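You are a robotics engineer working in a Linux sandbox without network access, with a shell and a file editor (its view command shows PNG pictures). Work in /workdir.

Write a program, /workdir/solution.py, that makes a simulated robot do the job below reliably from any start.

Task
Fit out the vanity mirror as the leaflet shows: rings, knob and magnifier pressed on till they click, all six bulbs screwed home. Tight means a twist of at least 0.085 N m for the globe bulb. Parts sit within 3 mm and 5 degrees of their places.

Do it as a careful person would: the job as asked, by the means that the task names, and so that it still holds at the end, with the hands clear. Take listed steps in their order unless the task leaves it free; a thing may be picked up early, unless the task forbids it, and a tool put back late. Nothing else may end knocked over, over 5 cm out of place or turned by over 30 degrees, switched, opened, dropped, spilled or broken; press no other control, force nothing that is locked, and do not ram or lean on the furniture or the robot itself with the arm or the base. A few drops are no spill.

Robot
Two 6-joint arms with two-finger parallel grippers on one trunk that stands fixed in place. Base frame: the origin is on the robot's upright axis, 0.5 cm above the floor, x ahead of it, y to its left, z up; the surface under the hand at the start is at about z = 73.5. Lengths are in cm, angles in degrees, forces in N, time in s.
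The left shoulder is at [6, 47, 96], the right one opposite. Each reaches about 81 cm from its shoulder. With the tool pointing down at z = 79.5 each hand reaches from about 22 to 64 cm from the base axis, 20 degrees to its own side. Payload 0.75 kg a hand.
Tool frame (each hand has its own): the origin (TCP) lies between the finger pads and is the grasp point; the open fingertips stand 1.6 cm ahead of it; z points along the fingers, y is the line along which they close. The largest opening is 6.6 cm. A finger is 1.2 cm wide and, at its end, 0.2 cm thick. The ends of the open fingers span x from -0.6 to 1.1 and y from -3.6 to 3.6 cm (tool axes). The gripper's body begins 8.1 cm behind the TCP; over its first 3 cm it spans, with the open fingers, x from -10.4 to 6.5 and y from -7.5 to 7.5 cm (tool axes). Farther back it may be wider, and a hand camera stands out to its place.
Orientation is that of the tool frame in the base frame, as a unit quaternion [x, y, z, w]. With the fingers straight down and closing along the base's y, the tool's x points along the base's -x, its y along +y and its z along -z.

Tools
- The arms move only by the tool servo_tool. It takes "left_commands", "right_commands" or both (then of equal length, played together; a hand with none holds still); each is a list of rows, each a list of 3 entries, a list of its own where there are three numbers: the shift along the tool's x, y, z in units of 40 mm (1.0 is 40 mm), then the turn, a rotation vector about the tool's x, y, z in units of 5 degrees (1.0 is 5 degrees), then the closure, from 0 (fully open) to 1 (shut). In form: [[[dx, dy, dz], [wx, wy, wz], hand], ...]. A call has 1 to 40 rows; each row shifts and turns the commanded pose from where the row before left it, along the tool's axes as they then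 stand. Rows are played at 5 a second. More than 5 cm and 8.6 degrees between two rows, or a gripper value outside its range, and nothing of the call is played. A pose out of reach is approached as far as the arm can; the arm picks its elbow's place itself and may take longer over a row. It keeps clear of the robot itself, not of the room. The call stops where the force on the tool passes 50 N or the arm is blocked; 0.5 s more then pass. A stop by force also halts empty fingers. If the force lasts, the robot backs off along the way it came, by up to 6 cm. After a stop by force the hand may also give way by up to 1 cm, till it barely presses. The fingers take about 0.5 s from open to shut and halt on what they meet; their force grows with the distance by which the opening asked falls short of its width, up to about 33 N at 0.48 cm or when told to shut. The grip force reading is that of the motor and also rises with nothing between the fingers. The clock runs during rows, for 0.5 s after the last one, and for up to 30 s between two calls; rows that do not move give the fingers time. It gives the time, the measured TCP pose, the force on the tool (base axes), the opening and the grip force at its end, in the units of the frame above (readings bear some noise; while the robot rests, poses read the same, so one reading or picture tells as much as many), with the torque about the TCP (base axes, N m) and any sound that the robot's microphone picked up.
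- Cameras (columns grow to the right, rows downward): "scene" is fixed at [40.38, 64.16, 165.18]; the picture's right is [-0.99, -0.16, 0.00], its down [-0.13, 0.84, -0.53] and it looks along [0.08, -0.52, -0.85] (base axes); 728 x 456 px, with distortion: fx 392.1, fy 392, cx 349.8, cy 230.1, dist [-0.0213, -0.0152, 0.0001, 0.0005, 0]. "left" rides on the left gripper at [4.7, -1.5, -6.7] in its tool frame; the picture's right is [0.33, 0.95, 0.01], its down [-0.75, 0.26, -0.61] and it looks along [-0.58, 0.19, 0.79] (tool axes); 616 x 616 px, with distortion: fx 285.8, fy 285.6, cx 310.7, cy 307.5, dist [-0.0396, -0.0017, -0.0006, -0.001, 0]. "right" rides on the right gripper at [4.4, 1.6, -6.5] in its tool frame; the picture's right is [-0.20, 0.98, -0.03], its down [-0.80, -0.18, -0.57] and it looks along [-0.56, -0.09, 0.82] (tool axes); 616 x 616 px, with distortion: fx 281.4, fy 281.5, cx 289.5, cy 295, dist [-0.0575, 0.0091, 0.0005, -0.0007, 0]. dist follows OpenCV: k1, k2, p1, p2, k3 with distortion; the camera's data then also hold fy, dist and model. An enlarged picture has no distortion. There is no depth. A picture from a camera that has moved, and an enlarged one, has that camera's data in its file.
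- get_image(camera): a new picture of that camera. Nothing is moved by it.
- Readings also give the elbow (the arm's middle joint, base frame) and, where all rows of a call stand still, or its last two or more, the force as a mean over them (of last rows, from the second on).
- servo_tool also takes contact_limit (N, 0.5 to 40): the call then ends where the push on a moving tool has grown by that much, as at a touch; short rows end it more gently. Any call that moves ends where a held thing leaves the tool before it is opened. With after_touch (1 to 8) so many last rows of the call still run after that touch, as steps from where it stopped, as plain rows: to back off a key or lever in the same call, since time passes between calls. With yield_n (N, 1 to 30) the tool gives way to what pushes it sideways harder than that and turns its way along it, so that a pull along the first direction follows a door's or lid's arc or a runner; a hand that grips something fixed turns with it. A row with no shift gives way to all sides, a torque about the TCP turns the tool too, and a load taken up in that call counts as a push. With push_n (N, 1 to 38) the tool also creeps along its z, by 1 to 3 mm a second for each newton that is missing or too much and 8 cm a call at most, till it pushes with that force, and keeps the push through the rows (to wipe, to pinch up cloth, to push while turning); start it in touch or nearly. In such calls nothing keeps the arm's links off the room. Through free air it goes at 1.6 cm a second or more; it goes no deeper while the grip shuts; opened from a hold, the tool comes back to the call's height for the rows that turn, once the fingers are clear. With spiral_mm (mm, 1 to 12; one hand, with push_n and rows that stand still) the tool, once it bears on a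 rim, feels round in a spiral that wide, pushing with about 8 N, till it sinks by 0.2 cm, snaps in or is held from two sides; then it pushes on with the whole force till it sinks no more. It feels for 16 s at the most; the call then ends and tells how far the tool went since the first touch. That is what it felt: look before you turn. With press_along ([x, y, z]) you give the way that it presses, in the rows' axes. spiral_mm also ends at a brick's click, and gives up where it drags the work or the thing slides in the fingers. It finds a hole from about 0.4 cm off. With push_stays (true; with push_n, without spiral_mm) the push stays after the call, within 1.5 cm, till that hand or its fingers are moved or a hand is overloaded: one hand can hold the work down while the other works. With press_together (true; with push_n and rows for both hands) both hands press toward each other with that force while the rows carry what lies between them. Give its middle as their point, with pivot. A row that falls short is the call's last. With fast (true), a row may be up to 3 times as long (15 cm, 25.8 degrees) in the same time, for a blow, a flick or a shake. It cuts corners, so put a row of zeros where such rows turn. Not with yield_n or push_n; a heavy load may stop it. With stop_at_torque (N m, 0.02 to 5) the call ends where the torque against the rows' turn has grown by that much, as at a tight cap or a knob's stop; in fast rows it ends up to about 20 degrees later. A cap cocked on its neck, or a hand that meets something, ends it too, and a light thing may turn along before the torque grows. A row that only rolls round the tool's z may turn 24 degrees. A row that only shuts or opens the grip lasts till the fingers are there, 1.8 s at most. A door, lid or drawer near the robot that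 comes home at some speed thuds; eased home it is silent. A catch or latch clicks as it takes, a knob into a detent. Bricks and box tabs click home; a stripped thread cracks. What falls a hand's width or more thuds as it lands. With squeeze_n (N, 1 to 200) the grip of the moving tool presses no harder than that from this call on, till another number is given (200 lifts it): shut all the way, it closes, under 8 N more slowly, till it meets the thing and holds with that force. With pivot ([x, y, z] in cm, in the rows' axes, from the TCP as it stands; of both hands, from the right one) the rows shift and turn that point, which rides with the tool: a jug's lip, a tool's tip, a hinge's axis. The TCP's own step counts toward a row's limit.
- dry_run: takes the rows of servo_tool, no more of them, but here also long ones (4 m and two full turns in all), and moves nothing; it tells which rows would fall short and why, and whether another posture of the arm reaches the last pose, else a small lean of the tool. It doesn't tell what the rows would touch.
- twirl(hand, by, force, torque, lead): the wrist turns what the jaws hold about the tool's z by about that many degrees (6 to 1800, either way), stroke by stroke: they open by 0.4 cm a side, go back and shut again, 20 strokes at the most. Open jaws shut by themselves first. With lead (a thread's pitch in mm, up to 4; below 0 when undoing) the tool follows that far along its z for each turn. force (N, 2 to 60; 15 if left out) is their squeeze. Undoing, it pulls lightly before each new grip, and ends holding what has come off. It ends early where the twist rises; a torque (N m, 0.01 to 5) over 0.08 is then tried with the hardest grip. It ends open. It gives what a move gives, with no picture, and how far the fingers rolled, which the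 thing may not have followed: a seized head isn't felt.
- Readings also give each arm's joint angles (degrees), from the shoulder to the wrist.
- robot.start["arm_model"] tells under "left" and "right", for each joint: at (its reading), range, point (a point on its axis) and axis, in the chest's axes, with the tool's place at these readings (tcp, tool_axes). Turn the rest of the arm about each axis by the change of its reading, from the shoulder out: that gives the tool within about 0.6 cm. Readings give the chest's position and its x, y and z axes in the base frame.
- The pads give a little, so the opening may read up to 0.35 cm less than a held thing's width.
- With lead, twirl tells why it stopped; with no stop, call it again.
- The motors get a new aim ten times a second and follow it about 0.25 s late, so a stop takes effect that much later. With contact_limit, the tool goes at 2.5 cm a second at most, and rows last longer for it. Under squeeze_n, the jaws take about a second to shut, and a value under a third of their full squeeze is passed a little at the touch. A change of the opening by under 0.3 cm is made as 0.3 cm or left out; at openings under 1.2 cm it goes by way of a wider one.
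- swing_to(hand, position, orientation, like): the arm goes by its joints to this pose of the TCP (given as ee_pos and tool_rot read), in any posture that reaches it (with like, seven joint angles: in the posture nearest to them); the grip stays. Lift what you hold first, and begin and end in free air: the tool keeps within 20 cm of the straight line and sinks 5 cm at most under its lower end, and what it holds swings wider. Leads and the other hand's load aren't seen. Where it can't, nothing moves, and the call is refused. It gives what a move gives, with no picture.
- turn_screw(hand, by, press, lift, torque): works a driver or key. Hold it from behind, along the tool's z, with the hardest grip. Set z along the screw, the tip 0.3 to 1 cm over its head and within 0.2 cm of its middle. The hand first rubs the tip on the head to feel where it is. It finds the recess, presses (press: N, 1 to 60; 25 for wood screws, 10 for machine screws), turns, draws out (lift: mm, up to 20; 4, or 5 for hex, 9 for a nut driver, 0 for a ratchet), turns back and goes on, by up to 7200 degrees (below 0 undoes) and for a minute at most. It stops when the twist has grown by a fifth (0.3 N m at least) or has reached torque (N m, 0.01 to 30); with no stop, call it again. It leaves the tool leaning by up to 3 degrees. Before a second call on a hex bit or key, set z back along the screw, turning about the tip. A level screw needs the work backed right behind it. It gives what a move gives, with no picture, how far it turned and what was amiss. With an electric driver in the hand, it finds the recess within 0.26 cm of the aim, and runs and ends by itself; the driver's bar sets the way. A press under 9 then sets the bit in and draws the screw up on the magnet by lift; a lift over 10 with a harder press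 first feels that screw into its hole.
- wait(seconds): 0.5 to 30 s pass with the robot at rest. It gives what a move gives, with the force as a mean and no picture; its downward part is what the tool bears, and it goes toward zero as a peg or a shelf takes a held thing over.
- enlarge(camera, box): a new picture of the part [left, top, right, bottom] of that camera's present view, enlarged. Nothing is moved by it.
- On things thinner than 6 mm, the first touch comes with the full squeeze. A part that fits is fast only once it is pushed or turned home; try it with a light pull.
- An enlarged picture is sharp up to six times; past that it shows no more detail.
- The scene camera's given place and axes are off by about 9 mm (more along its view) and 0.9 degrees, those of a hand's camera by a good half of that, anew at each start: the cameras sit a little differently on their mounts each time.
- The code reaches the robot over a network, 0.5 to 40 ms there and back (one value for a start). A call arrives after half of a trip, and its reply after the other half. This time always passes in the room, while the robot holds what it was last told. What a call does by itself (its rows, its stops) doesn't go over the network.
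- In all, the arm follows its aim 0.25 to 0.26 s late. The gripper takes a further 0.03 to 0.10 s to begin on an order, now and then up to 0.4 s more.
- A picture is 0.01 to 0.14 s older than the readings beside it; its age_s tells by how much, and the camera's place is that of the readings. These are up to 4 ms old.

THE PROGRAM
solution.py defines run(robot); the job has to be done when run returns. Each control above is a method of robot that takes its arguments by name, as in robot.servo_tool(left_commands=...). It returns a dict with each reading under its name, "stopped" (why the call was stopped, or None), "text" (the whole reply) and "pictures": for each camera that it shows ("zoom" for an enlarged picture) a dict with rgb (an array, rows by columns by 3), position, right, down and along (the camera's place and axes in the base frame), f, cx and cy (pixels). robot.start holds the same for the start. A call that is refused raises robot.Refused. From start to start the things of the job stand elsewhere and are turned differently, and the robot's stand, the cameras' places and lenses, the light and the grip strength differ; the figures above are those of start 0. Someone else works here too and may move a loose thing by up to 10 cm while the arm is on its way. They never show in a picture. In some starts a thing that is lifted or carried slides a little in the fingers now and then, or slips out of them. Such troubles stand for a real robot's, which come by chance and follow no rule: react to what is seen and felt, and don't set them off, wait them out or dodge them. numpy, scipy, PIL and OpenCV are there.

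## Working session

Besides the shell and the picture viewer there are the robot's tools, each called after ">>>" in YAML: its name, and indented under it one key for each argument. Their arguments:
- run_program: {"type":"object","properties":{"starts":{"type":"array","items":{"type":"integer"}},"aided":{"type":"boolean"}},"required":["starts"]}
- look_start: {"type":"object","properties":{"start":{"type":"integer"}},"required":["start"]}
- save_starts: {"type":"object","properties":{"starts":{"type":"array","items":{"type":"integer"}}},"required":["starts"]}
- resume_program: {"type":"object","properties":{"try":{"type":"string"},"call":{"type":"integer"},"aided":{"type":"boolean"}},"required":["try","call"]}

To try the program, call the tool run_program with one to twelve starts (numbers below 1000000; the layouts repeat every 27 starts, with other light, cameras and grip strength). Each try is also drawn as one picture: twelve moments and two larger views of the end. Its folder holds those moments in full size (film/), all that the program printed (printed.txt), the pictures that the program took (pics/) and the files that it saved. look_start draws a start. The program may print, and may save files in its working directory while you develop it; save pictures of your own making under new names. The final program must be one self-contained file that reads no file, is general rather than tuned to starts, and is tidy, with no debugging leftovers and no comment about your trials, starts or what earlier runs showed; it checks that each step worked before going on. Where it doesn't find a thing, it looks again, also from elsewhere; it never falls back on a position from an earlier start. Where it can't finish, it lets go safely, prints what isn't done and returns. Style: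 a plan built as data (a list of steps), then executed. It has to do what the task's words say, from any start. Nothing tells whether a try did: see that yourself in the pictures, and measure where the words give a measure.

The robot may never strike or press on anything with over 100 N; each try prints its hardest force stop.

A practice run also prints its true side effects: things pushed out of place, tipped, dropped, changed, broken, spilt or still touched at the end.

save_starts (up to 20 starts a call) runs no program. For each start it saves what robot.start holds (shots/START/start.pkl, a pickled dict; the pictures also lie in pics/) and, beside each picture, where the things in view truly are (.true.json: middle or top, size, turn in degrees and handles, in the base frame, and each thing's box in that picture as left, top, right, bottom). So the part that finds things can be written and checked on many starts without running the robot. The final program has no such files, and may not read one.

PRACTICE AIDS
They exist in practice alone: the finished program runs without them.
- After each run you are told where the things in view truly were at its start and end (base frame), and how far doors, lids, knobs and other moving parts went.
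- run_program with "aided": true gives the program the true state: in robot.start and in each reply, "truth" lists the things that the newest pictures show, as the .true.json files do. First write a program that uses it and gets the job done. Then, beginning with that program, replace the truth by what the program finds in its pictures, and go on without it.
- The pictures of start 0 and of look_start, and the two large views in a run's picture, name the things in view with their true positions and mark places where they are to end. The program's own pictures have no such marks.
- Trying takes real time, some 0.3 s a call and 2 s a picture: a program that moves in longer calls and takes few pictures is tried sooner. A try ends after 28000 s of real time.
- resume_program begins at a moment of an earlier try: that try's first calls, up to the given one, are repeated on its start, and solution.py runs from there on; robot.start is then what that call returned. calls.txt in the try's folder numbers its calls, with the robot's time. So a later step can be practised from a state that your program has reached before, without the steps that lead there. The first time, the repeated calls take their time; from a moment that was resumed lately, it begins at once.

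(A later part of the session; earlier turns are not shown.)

```bash
cd /workdir && ls && cat build.sh && wc src/*.py && ls runs | tail -20
```

```text
__pycache__
bak
build.sh
exp
pics
runs
shots
solution.py
src
start0
tmp
#!/bin/bash
# build.sh        -> final solution.py ; build.sh e5 -> dev experiment
cd /workdir
if [ -z "$1" ]; then cat src/*.py > solution.py; else cat src/*.py exp/dev.py exp/help.py exp/$1.py > solution.py; fi
python -m py_compile solution.py && wc -l solution.py
  172   774  5782 src/a_base.py
  220  1288 10370 src/b_vision.py
  148   932  7389 src/c_shapes.py
   84   523  4353 src/d_calibration.py
  236  1246 11440 src/e_arm.py
  234  1331 10445 src/f_search.py
  352  1924 17515 src/g_bench.py
  175  1179  9769 src/h_routes.py
  386  2202 20494 src/i_fitter.py
   31   104  1038 src/j_run.py
 2038 11503 98595 total
028_start232
028_start244
028_start265
029_start227
030_start227
031_start227
032_start227
032_start232
032_start233
032_start234
032_start235
032_start236
032_start240
032_start241
032_start242
032_start243
032_start244
032_start246
033_start243
034_start243
```

```bash
cd /workdir && cat src/i_fitter.py src/j_run.py
```

```text
# ---------------------------------------------------------------- fitting the parts

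PRESSING_OPENINGS = {KNOB: 1.2, MAGNIFIER: 2.0, RING: 2.8}
GLOBE_ON_AXIS, SINKING = np.array([0.12, 0.0, 0.1]), THREAD_PITCH / 360.0
RUNNING_SQUEEZE, TIGHTENING_SQUEEZE, TWIST_WANTED = 4.5, 12, 0.17


def swivelled(view, load, tool):
    """The few poses that match the view best, of all into which a part can turn and slide between the pads."""
    kind, own = load.kind, load.pose
    if kind is BULB:
        globe = best_shift(view, globe_contours, tool @ own, tool.R.T[::2], 1.0)
        globe = fit_pose(view, globe_contours, tool @ own, spread([0.2] * 3, [0.1] * 3), start=globe).pose
        marks = range(-30, 31, 5)
        poses = [globe @ Pose(turn(by), np.zeros(3)) for by in np.transpose(combinations(marks, marks, (0,)))]
    else:
        middle, square = Z * kind.height / 2.0, turn_between(own.R[:, 2], own.R[:, 2] * [1, 0, 1]) @ own.R
        poses = [tool @ anchored(turn(Y * by) @ square, middle, own(middle) * [1, 0, 1]) for by in range(-48, 49, 6)]
        poses = [best_shift(view, kind.raised_contours, pose, tool.R.T[::2], 1.2) for pose in poses]
    counts = np.array([len(gather(view, pose, kind.raised_contours(view, pose))[0]) for pose in poses])
    merits = [contrast(view, kind.raised_contours, pose, np.zeros((1, 3)), 4.0)[0] for pose in poses]
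    return [poses[k] for k in np.argsort(merits * ramp(counts, 0.0, 0.7 * counts.max()))[-10:]]


class Fitter(Bench):
    """The moves by which parts are brought to the mirror and made fast."""

    # ------------------------------------------------------------ getting about

    def travel(self, arm, goal):
        """Brings the tool down to a pose, by the shortest of some ways that clears everything."""
        body = [finger_points(arm.opening), GRIPPER_BODY] + (arm.load.outside() if arm.load else [])
        body, terrain, ways = np.concatenate(body), self.terrain(), []
        for level in (8.0, 12.0, 17.0, 23.0):
            start, end = (arm.raised(pose, max(self.table + level - pose.p[2], 0.0)) for pose in (arm.pose, goal))
            first, last = arm.joints(start), arm.joints(end)
            for stops in ([first, last], [first, HOME + WAIST * first[0], HOME + WAIST * last[0], last]):
                path = [q for ends in zip(stops, stops[1:]) for q in arm.arc(*ends)]
                hazard = terrain.hazard(np.array([self.calibration.tool(arm.hand, q)(body) for q in path]))
                ways.append((hazard + 0.02 * (len(path) + level), start, path))
        _, start, path = min(ways, key=lambda way: way[0])
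        if norm(start.p - arm.pose.p) > 0.3:
            arm.glide(start, 2.5)
        arm.move(path + path[-1:])
        arm.jump(arm.command)
        arm.glide(goal, 2.0)

    def go_home(self, arm):
        if not arm.at_home:
            self.travel(arm, self.calibration.tool(arm.hand, HOME))

    def make_way_for(self, arm):
        self.go_home(next(other for other in self.arms if other is not arm))

    def come_over(self, arm, goal):
        """Comes to well above a pose on the mirror, and looks at the mirror from where the camera overlooks it."""
        back = -unit(flat(goal.R[:, 2])) * min(10.0 * math.tan(math.radians(max(lean_of(goal) - 15.0, 0.0))), 7.0)
        lookouts = [arm.raised(goal.shifted(share * back), 5.0) for share in (1.0, 0.5, 0.0)]
        self.make_way_for(arm)
        self.travel(arm, min(lookouts, key=lambda pose: np.isinf(arm.strain(pose)) or pose.p[2] < lookouts[-1].p[2] - 0.5))
        view = self.sight_mirror(arm)
        if norm(flat(arm.pose.p - goal.p)) > 1.0:
            arm.glide(arm.raised(goal, 4.0), 2.5)
        return view

    def sight_mirror(self, arm, insisting=True):
        """Looks at the mirror from where the arm stands and measures what it carries."""
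        view = arm.look()
        found = self.follow_mirror(view, arm.carried())
        if arm.load:
            self.measure_load(arm, view)
        if insisting and not found and self.blindness(arm, arm.pose) < 1.0:
            raise Trouble("the mirror is not where it was")
        return view

    # ------------------------------------------------------------ picking up and laying down

    def locate(self, arm, part):
        """The pose of a loose part, seen from just above it. Where it was missed before and the look over the
        table has found it again, a faint outline will do."""
        view, kind = arm.look(), part.kind
        if self.faces_mirror(view):
            self.follow_mirror(view)
        view.place()
        shape = globe_contours if kind is BULB else kind.contours
        confirmed = self.misses_at(kind, part.pose.p) > 0
        start = best_shift(view, shape, part.pose, [X, Y], 0.5 if confirmed else 2.0)
        start = best_shift(view, shape, start, [X, Y], 0.4)
        fit = fit_pose(view, shape, start, spread(0.4, 0.4, 0.3, [0.3] * 3), (8, 6, 4, 3, 2))
        clear = fit.support > 0.45 and contrast(view, shape, fit.pose, np.zeros((1, 3)))[0] > kind.distinctness + 0.05
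        if not clear and not confirmed:
            self.missed.append(copy.copy(part))
            raise Trouble(f"the {kind.name} is no longer where it was")
        if kind is not BULB:
            return upright(fit.pose.p)
        pose = self.lie_of_bulb([view], fit.pose.p, part.pose)
        return fit_pose(view, bulb_contours, pose, spread([0.1] * 3, [5.0] * 3), (10, 8, 6, 4, 3)).pose

    def pick(self, move):
        """Lifts the part and tells whether it did; it doesn't if the part lies too differently for this hold."""
        arm, part, kind = move.arm, move.part, move.part.kind
        before, grasp = part.pose, part.pose @ move.hold
        self.make_way_for(arm)
        arm.grip(FULL_OPENING)
        self.travel(arm, hovering(grasp))
        part.pose = self.locate(arm, part)
        grasp = Pose(turn_between(before.R[:, 2], part.pose.R[:, 2]) @ before.R, part.pose.p) @ move.hold
        change = max(norm(part.pose.p - before.p) / 0.7, angle_between(part.pose.R[:, 2], before.R[:, 2]) / 12.0)
        usable = np.isfinite(efforts(arm, grasp[None], kind.opening, self.terrain(without=part))[0])
        if change > (1.0 if usable else 0.25):
            return False
        arm.grip(kind.opening)
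        arm.follow(arm.line(grasp, 1.0), free=False)
        arm.grip(0.0, kind.squeeze)
        if not kind.fills(arm.opening):
            arm.grip(kind.opening)
            self.missed.append(copy.copy(part))
            raise Trouble(f"the fingers missed the {kind.name}")
        self.loose.remove(part)
        held = arm.pose.inverse() @ part.pose
        arm.load = Part(kind, Pose(held.R, held.p * [1.0, 0.0, 1.0]))
        arm.rise(6.0)
        self.measure_load(arm, arm.look())
        return True

    def measure_load(self, arm, view):
        """Finds how the part sits in the fingers; it may have slid."""
        kind, expected, tool = arm.load.kind, arm.carried().pose, arm.pose
        if not kind.fills(arm.opening):
            arm.load = None
            raise Trouble(f"the {kind.name} has left the fingers")
        view.place()
        axes = np.kron(np.eye(2), tool.R)
        doubt = axes @ spread(0.15, 0.08, 0.15, [4.0] * 3 if kind is BULB else [0.7, 2.5, 0.7]) @ axes.T
        fit = fit_pose(view, kind.raised_contours, expected, doubt, (8, 5, 3, 2, 2))
        if fit.support < 0.72:
            fits = [fit_pose(view, kind.raised_contours, start, 4.0 * doubt, (8, 5, 3, 2, 2)) for start in swivelled(view, arm.load, tool)]
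            fit = max([fit] + [other for other in fits if other.support > max(fit.support + 0.12, 0.7)
                               and other.matches > fit.matches], key=lambda other: other.support)
        if fit.support > 0.5:
            arm.load.pose = tool.inverse() @ fit.pose

    def lay_down(self, arm, pose):
        kind, goal, height = arm.load.kind, pose @ arm.load.pose.inverse(), pose.p[2] - self.support_under(pose.p)
        self.travel(arm, arm.raised(goal, 4.0))
        view = arm.look()
        if self.faces_mirror(view):
            self.follow_mirror(view, arm.carried())
        self.measure_load(arm, view)
        rotation = turn_between(goal.R @ arm.load.pose.R[:, 2], pose.R[:, 2]) @ goal.R
        place = np.r_[pose.p[:2], self.support_under(pose.p) + height]
        arm.follow(arm.line(anchored(rotation, arm.load.pose.p, place - 0.15 * Z), 1.0), free=False)
        self.loose.append(Part(kind, Pose(pose.R, np.r_[arm.carried().pose.p[:2], place[2]])))
        self.release(arm, kind)

    def release(self, arm, kind):
        arm.grip(kind.opening)
        arm.load = None
        arm.follow(arm.line(hovering(arm.pose), 1.5), free=False)
        self.calibration.loosen_mirror(0.1, 0.3)

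    # ------------------------------------------------------------ putting on

    def put_on(self, arm, step):
        """Slides the carried part onto its peg or socket and lets go. Where it lands on the rim it is felt into
        place, unless it is so far off that it would tip in the fingers; then it is set down anew."""
        kind, step.askew = step.kind, False

        def over(height):
            rotation = turn_between(planned @ arm.load.pose.R[:, 2], Z) @ planned
            return anchored(rotation, arm.load.pose.p, self.mirror(step.seat) + Z * height)

        def offset():
            return arm.carried().pose.p - self.mirror(step.seat)

        for near_enough in np.linspace(0.09, 0.22, 9):
            planned = Router(self, step).seating_rotation(arm)
            self.come_over(arm, over(kind.entering + 2.0))
            arm.glide(over(kind.entering + 2.0))
            self.sight_mirror(arm)
            arm.follow(arm.line(over(kind.entering - 0.5), 1.0), free=False)
            for _ in range(2 * (kind is BULB)):
                if kind.entering - 0.35 < offset()[2] < kind.entering:
                    arm.follow(arm.line(over(kind.entering - 0.5), 1.0), free=False)
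            if offset()[2] < kind.entering - 0.28:
                arm.follow(arm.line(over(kind.resting - 0.2), 0.5), free=False)
            begun = offset()[2] < kind.entering + (0.3 if norm(offset()[:2]) < near_enough else -0.28)
            if kind is not BULB and begun and offset()[2] > kind.resting + 0.25:
                arm.feel_round()
                self.calibration.loosen_mirror(0.1, 0.3)
            self.calibration.loosen_mirror(0.05, 0.15)
            if offset()[2] < kind.resting + 0.5:
                self.sight_mirror(arm, insisting=False)
            step.placed = self.clicked or offset()[2] < kind.resting + 0.35 and norm(offset()[:2]) < 0.4
            if step.placed:
                return self.release(arm, kind)
            arm.back_off(kind.entering + 4.5 - offset()[2])
            self.sight_mirror(arm, insisting=False)
        raise Trouble(f"the {kind.name} does not go on")

    def bring(self, step):
        """Brings a part to the step's seat, laying it down between if one hold doesn't get it there."""
        for _ in range(10):
            move = Router(self, step).best_move()
            if self.pick(move):
                if move.relay is None:
                    return self.put_on(move.arm, step)
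                self.lay_down(move.arm, move.relay)
        raise Trouble(f"no {step.kind.name} could be brought to its place")

    # ------------------------------------------------------------ making fast

    def press(self, step):
        """Presses a part down with the fingertips, harder and harder, till it clicks."""
        opening, rise = PRESSING_OPENINGS[step.kind], Z * (step.kind.resting + step.kind.height)
        towards, leans = combinations(YAWS, LEANS)
        tips = TIP_CORNERS[1] - 0.52 * X * (leans[:, None] == 0.0)
        tools, terrain = anchored(leaning(rise, towards, leans).R, tips, self.mirror(step.seat) + rise), self.terrain()
        costs = np.array([efforts(arm, tools.shifted(0.8 * Z), opening, terrain) + arm.at_home
                          + self.blindness(arm, tools.shifted(3.0 * Z)) for arm in self.arms])
        if not np.isfinite(costs).any():
            raise Trouble(f"the {step.kind.name} is out of reach")
        which, k = np.unravel_index(costs.argmin(), costs.shape)
        arm = self.arms[which]

        def over(height):
            return anchored(tools.R[k], tips[k], self.mirror(step.seat) + rise + Z * height)

        view = self.come_over(arm, over(2.0))
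        seated = self.mirror @ upright(step.seat + Z * step.kind.resting)
        step.askew = fit_pose(view, step.kind.raised_contours, seated, spread([0.1] * 3, [1.0] * 3), (4, 3, 2, 2)).support < 0.48
        if step.askew:
            raise Trouble(f"the {step.kind.name} sits askew")
        arm.grip(opening)
        for near_enough in (0.3, 0.3, 0.4, np.inf):
            path = arm.line(over(-0.15), 1.0)
            arm.follow(path + path[-1:] * 2, free=False)
            if norm(flat(arm.pose(tips[k]) - seated.p)) < near_enough:
                break
            arm.back_off(4.0)
        touching, unloaded = arm.command, arm.force
        for force in range(6, 48, 4):
            if self.clicked or arm.stopped or arm.force[2] > 42.0:
                break
            lacking = np.clip(force * Z - (arm.force - unloaded), -6.0, 6.0)
            arm.send([arm.command + arm.bear_down(arm.pose(tips[k]), -lacking)] * 4)
        arm.send([0.5 * (touching + arm.command), touching])
        arm.back_off(3.0)
        self.calibration.loosen_mirror(0.15, 0.5)
        if not self.clicked:
            raise Trouble(f"the {step.kind.name} did not click")

    def screwing_pose(self, step):
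        """The arm and tool rotation for turning a bulb, and how far the tool can roll to each side."""
        others = [other for other in self.plan if other is not step]
        terrain, rolls, choices = self.terrain(plan=others), np.arange(-168.0, 169.0, 6.0), []
        globe, middle = self.mirror(step.seat) + Z * SCREWED_HOME, len(rolls) // 2
        for arm in self.arms:
            towards, leans = combinations(outward(arm.hand, globe) + np.arange(-45, 46, 15), (0, 8, *range(15, 51, 5)))
            tools = anchored(leaning(globe, towards[:, None], leans[:, None], rolls).R, GLOBE_ON_AXIS, globe)
            costs = efforts(arm, tools, BULB.opening, terrain)
            costs[(np.abs(tools.R[..., 2, 1]) > 0.27) | (costs > costs[:, middle, None] + 3.5)] = np.inf
            for rotation, lean, usable, cost in zip(tools.R[:, middle], leans, np.isfinite(costs), costs[:, middle]):
                reach = [np.argmin(np.r_[side, False]) - 1 for side in (usable[middle::-1], usable[middle:])]
                span = rolls[middle - reach[0]], rolls[middle + reach[1]]
                if usable[middle] and span[1] - span[0] >= 30.0:
                    cost += 150.0 / ((span[1] - span[0]) * math.cos(math.radians(lean))) + arm.at_home
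                    choices.append((cost, arm, rotation, span))
        if not choices:
            raise Trouble("the bulb is out of reach")
        return min(choices, key=lambda choice: choice[0])[1:]

    def bulb_height(self, arm, step, expected):
        view = self.sight_mirror(arm)
        globe = upright(self.mirror(step.seat) + Z * expected)
        start = best_shift(view, globe_contours, globe, [Z, np.zeros(3)], 0.8, 1.5)
        fit = fit_pose(view, globe_contours, start, spread(0.04, 0.04, 0.3, [0.1] * 3), (5, 3, 2, 2))
        if fit.support < 0.4:
            raise Trouble("the bulb is not in its socket")
        return fit.pose.p[2] - self.mirror.p[2]

    def screw(self, step):
        """Runs a bulb down with a light grip, looking between rounds how far it has sunk, and ends when it
        sinks no more and has taken the wanted twist."""
        arm, rotation, (low, high) = self.screwing_pose(step)
        upright_share, squeeze = -rotation[2, 2], RUNNING_SQUEEZE
        spare = 120.0 + 220.0 * norm(flat(rotation[:, 2]))

        def at(height):
            return anchored(rotation, GLOBE_ON_AXIS, self.mirror(step.seat) + Z * height)

        self.come_over(arm, at(BULB.resting + 2.0))
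        arm.grip(FULL_OPENING)
        arm.glide(hovering(at(BULB.resting)))
        height = self.bulb_height(arm, step, BULB.resting)
        for _ in range(9):
            left = max(height - SCREWED_HOME, 0.0) / SINKING
            ending = left < 140.0
            angle = left + spare if ending else min(left - 50.0, 660.0)
            span = (max(low, -30.0), min(high - 6.0, 24.0)) if ending else (low, high)
            arm.grip(BULB.opening)
            arm.follow(arm.line(at(height - 0.5 * min(angle, left) * SINKING), 1.0), free=False)
            rolled = upright_share * self.turn_bulb(arm, angle / upright_share, span, squeeze)
            twist = upright_share * self.tighten(arm, TWIST_WANTED / upright_share) if ending else 0.0
            sinking = min(rolled, left) * SINKING
            arm.grip(BULB.opening)
            arm.roll([(BULB.opening, SIDE[arm.hand] * (arm.joints(at(height)) - arm.q)[5])], squeeze)
            arm.follow(arm.line(hovering(at(BULB.resting)), 1.5), free=False)
            arm.jump(arm.command)
            arm.grip(FULL_OPENING)
            self.calibration.loosen_mirror(0.15, 0.6)
            before, height = height, self.bulb_height(arm, step, height - sinking)
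            held_back = (angle if ending else rolled) * SINKING - (before - height)
            if held_back > 0.045 and height < SCREWED_HOME + 0.15 and twist >= 0.75 * TWIST_WANTED:
                return
            squeeze += 2.5 * (not ending and held_back > 0.6 * sinking)
        raise Trouble("the bulb does not get tight")

    @staticmethod
    def turn_bulb(arm, roll, span, squeeze):
        """Rolls the shut fingers by this much, in strokes that stay within the span. Tells how far it got
        before the bulb stayed behind."""
        count = math.ceil(roll / (span[1] - span[0]))
        stroke = roll / count
        for done, back in enumerate([np.clip(-0.5 * stroke, span[0], span[1] - stroke)] + [-stroke] * (count - 1)):
            if not arm.roll([(BULB.opening, back), (0.0, stroke)], squeeze):
                return done * stroke
            if arm.opening < 1.5 * GLOBE_RADIUS:
                raise Trouble("the fingers missed the bulb")
        return roll

    @staticmethod
    def tighten(arm, wanted):
        """Rolls on a little at a time with a firm grip, and tells the greatest torque that it met."""
        torque = 0.0
        for _ in range(5):
            arm.roll([(0.0, 2.0)], TIGHTENING_SQUEEZE)
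            torque = max(torque, -arm.torque @ arm.pose.R[:, 2])
            if torque >= wanted:
                break
        return torque

    # ------------------------------------------------------------ the plan

    def recover(self):
        """Lays down what is still carried, takes the hands clear and looks over the table again."""
        self.setbacks += 1
        for arm in self.arms:
            arm.shunned += [] if arm.at_home else [arm.q]
        self.let_go()
        self.survey()

    def let_go(self):
        for arm in sorted(self.arms, key=lambda arm: arm.at_home):
            if arm.load and arm.load.kind.fills(arm.opening):
                self.lay_down(arm, Router(self, Step(arm.load.kind, np.zeros(3))).resting_place(arm))
            arm.load = None
            arm.grip(arm.opening + 1.6)
            self.go_home(arm)
            arm.grip(FULL_OPENING)

    def make_plan(self):
        """The leaflet's steps in their order; of the sockets, those farthest from the bulbs' arm come first."""
        bulbs = [part.pose.p for part in self.loose if part.kind is BULB]
        hand = min(SIDE, key=lambda side: sum(radius(side, place) for place in bulbs))
        sockets = sorted(SOCKETS, key=lambda socket: -radius(hand, self.mirror(socket)))
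        return ([Step(KNOB, THIN_PEG), Step(MAGNIFIER, THICK_PEG)]
                + [Step(RING, socket) for socket in sockets] + [Step(BULB, socket) for socket in sockets])

    def begin_afresh(self):
        self.setbacks = 0
        for arm in self.arms:
            arm.shunned, arm.clicked = [], False

    def carry_out(self, step):
        if any(arm.load for arm in self.arms):
            raise Trouble("a hand is still full")
        if not step.placed:
            self.bring(step)
        if step.kind is BULB:
            self.screw(step)
        elif not self.clicked:
            self.press(step)
        step.done = True


def attempt(action, robot):
    """Runs an action and tells whether it worked."""
    try:
        action()
        return True
    except (Trouble, robot.Refused) as trouble:
        print(f"Setback: {trouble}")
        return False


def run(robot):
    fitter = Fitter(robot)
    if not any(attempt(fitter.get_to_know, robot) for _ in range(2)):
        print("Not done: nothing was fitted.")
        return
    fitter.plan = fitter.make_plan()
    for step in fitter.plan:
        if any(other.seat is step.seat and not other.done for other in fitter.plan[:fitter.plan.index(step)]):
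            continue
        fitter.begin_afresh()
        for _ in range(7):
            if attempt(lambda: fitter.carry_out(step), robot):
                break
            attempt(fitter.recover, robot)
    for _ in range(3):
        if attempt(fitter.let_go, robot):
            break
    undone = [step.kind.name for step in fitter.plan if not step.done]
    print(f"Not done: {', '.join(undone)}." if undone else "The mirror is fitted out.")
```

```bash
cd /workdir && cp -r src bak/src_ctx7 && ./build.sh empty && cat exp/dev.py exp/empty.py && df -h /workdir | tail -1 && du -sh runs
```

```text
2109 solution.py


import pickle, time, traceback, sys
np.set_printoptions(precision=2,suppress=True,linewidth=200)
LOG=[]; SPY=[None]
class Spy:
    def __init__(s,robot): s.robot=robot; s.start=robot.start; s.Refused=robot.Refused; s.n=0; s.t=0; s.truth=robot.start.get('truth'); LOG.append(dict(call='start',r=robot.start)); SPY[0]=s
    def __getattr__(s,name):
        def f(**kw):
            r=getattr(s.robot,name)(**kw); s.n+=1; s.last=r; s.t=r.get('t',s.t)
            if r.get('truth'): s.truth=r['truth']
            q=dict(r)
            if name in('get_image','enlarge'): q['pictures']={k:{**v,'rgb':cv2.imencode('.webp',np.asarray(v['rgb'],np.uint8),[cv2.IMWRITE_WEBP_QUALITY,92])[1]} for k,v in q['pictures'].items()}
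            else: q.pop('truth',None); q.pop('text',None)
            LOG.append(dict(call=name,n=s.n,kw=kw,r=q)); return r
        return f
def note(tag,**kw): LOG.append(dict(call='note',tag=tag,n=SPY[0].n,t=SPY[0].t,**kw))
def plain(x):
    if isinstance(x,Pose): return ('Pose',x.R.copy(),x.p.copy())
    if isinstance(x,Fit): return ('Fit',plain(x.pose),x.support,x.matches)
    if isinstance(x,Part): return ('Part',x.kind.name,plain(x.pose))
    if isinstance(x,Step): return ('Step',x.kind.name,x.seat.copy(),x.placed,x.done)
    if isinstance(x,Move): return ('Move',x.cost,x.arm.hand,plain(x.part),plain(x.hold),plain(x.relay))
    if isinstance(x,Arm): return ('Arm',x.hand,x.q.copy(),x.command.copy(),plain(x.load),plain(x.mount),x.opening,x.force.copy(),x.leads.copy(),x.palette and (x.palette.table,x.palette.white),plain(x.given_mount),x.way.copy(),x.closure)
    if isinstance(x,(list,tuple)): return [plain(y) for y in x] if len(x)<20 else None
    if isinstance(x,np.ndarray): return x.copy() if x.size<50 else None
    return x if isinstance(x,(int,float,str,bool,np.floating,np.bool_)) else None
FIT=[None]
def state():
    f=FIT[0]; return dict(cal=f.calibration.state.copy(),cov=f.calibration.covariance.astype(np.float32),arms=plain(f.arms),loose=plain(f.loose),plan=plain(f.plan),on_table=f.on_table is not None and np.packbits(f.on_table),rack=plain(f.rack),leaflet=plain(f.leaflet))
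def trace(owner,name,full=False):
    old=owner[name] if isinstance(owner,dict) else getattr(owner,name); static=not isinstance(owner,dict) and isinstance(owner.__dict__.get(name),staticmethod)
    def new(*a,**k):
        if isinstance(a[0],Bench): FIT[0]=a[0]
        note('>'+name,args=plain(a),state=state() if full else None)
        try: r=old(*a,**k)
        except Exception as e: note('!'+name,error=str(e)); raise
        note('<'+name,args=plain(a),result=plain(r),state=state() if full else None); return r
    if isinstance(owner,dict): owner[name]=new
    else: setattr(owner,name,staticmethod(new) if static else new)
for name in('pick','locate','measure_load','lay_down','put_on','press','screw','bulb_height','carry_out','recover','sight_mirror'): trace(Fitter,name,True)
for name in('travel','tighten','screwing_pose','release'): trace(Fitter,name)
for name in('follow_mirror','take_stock'): trace(Bench,name,True)
for name in('line','follow','feel_round'): trace(Arm,name)
trace(Router,'best_move'); trace(globals(),'fit_pose')
final_run=run
def run(robot):
    t0=time.process_time()
    try: (main if 'main' in globals() else final_run)(Spy(robot))
    except Exception: traceback.print_exc(file=sys.stdout)
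    print('calls',SPY[0].n,'pics',sum(e['call'] in('get_image','enlarge') for e in LOG),'t',round(SPY[0].t),'cpu',round(time.process_time()-t0))
    pickle.dump(LOG,open('log.pkl','wb'))

/dev/vda        252G  4.8G   77G   6% /
3.2G	runs
```

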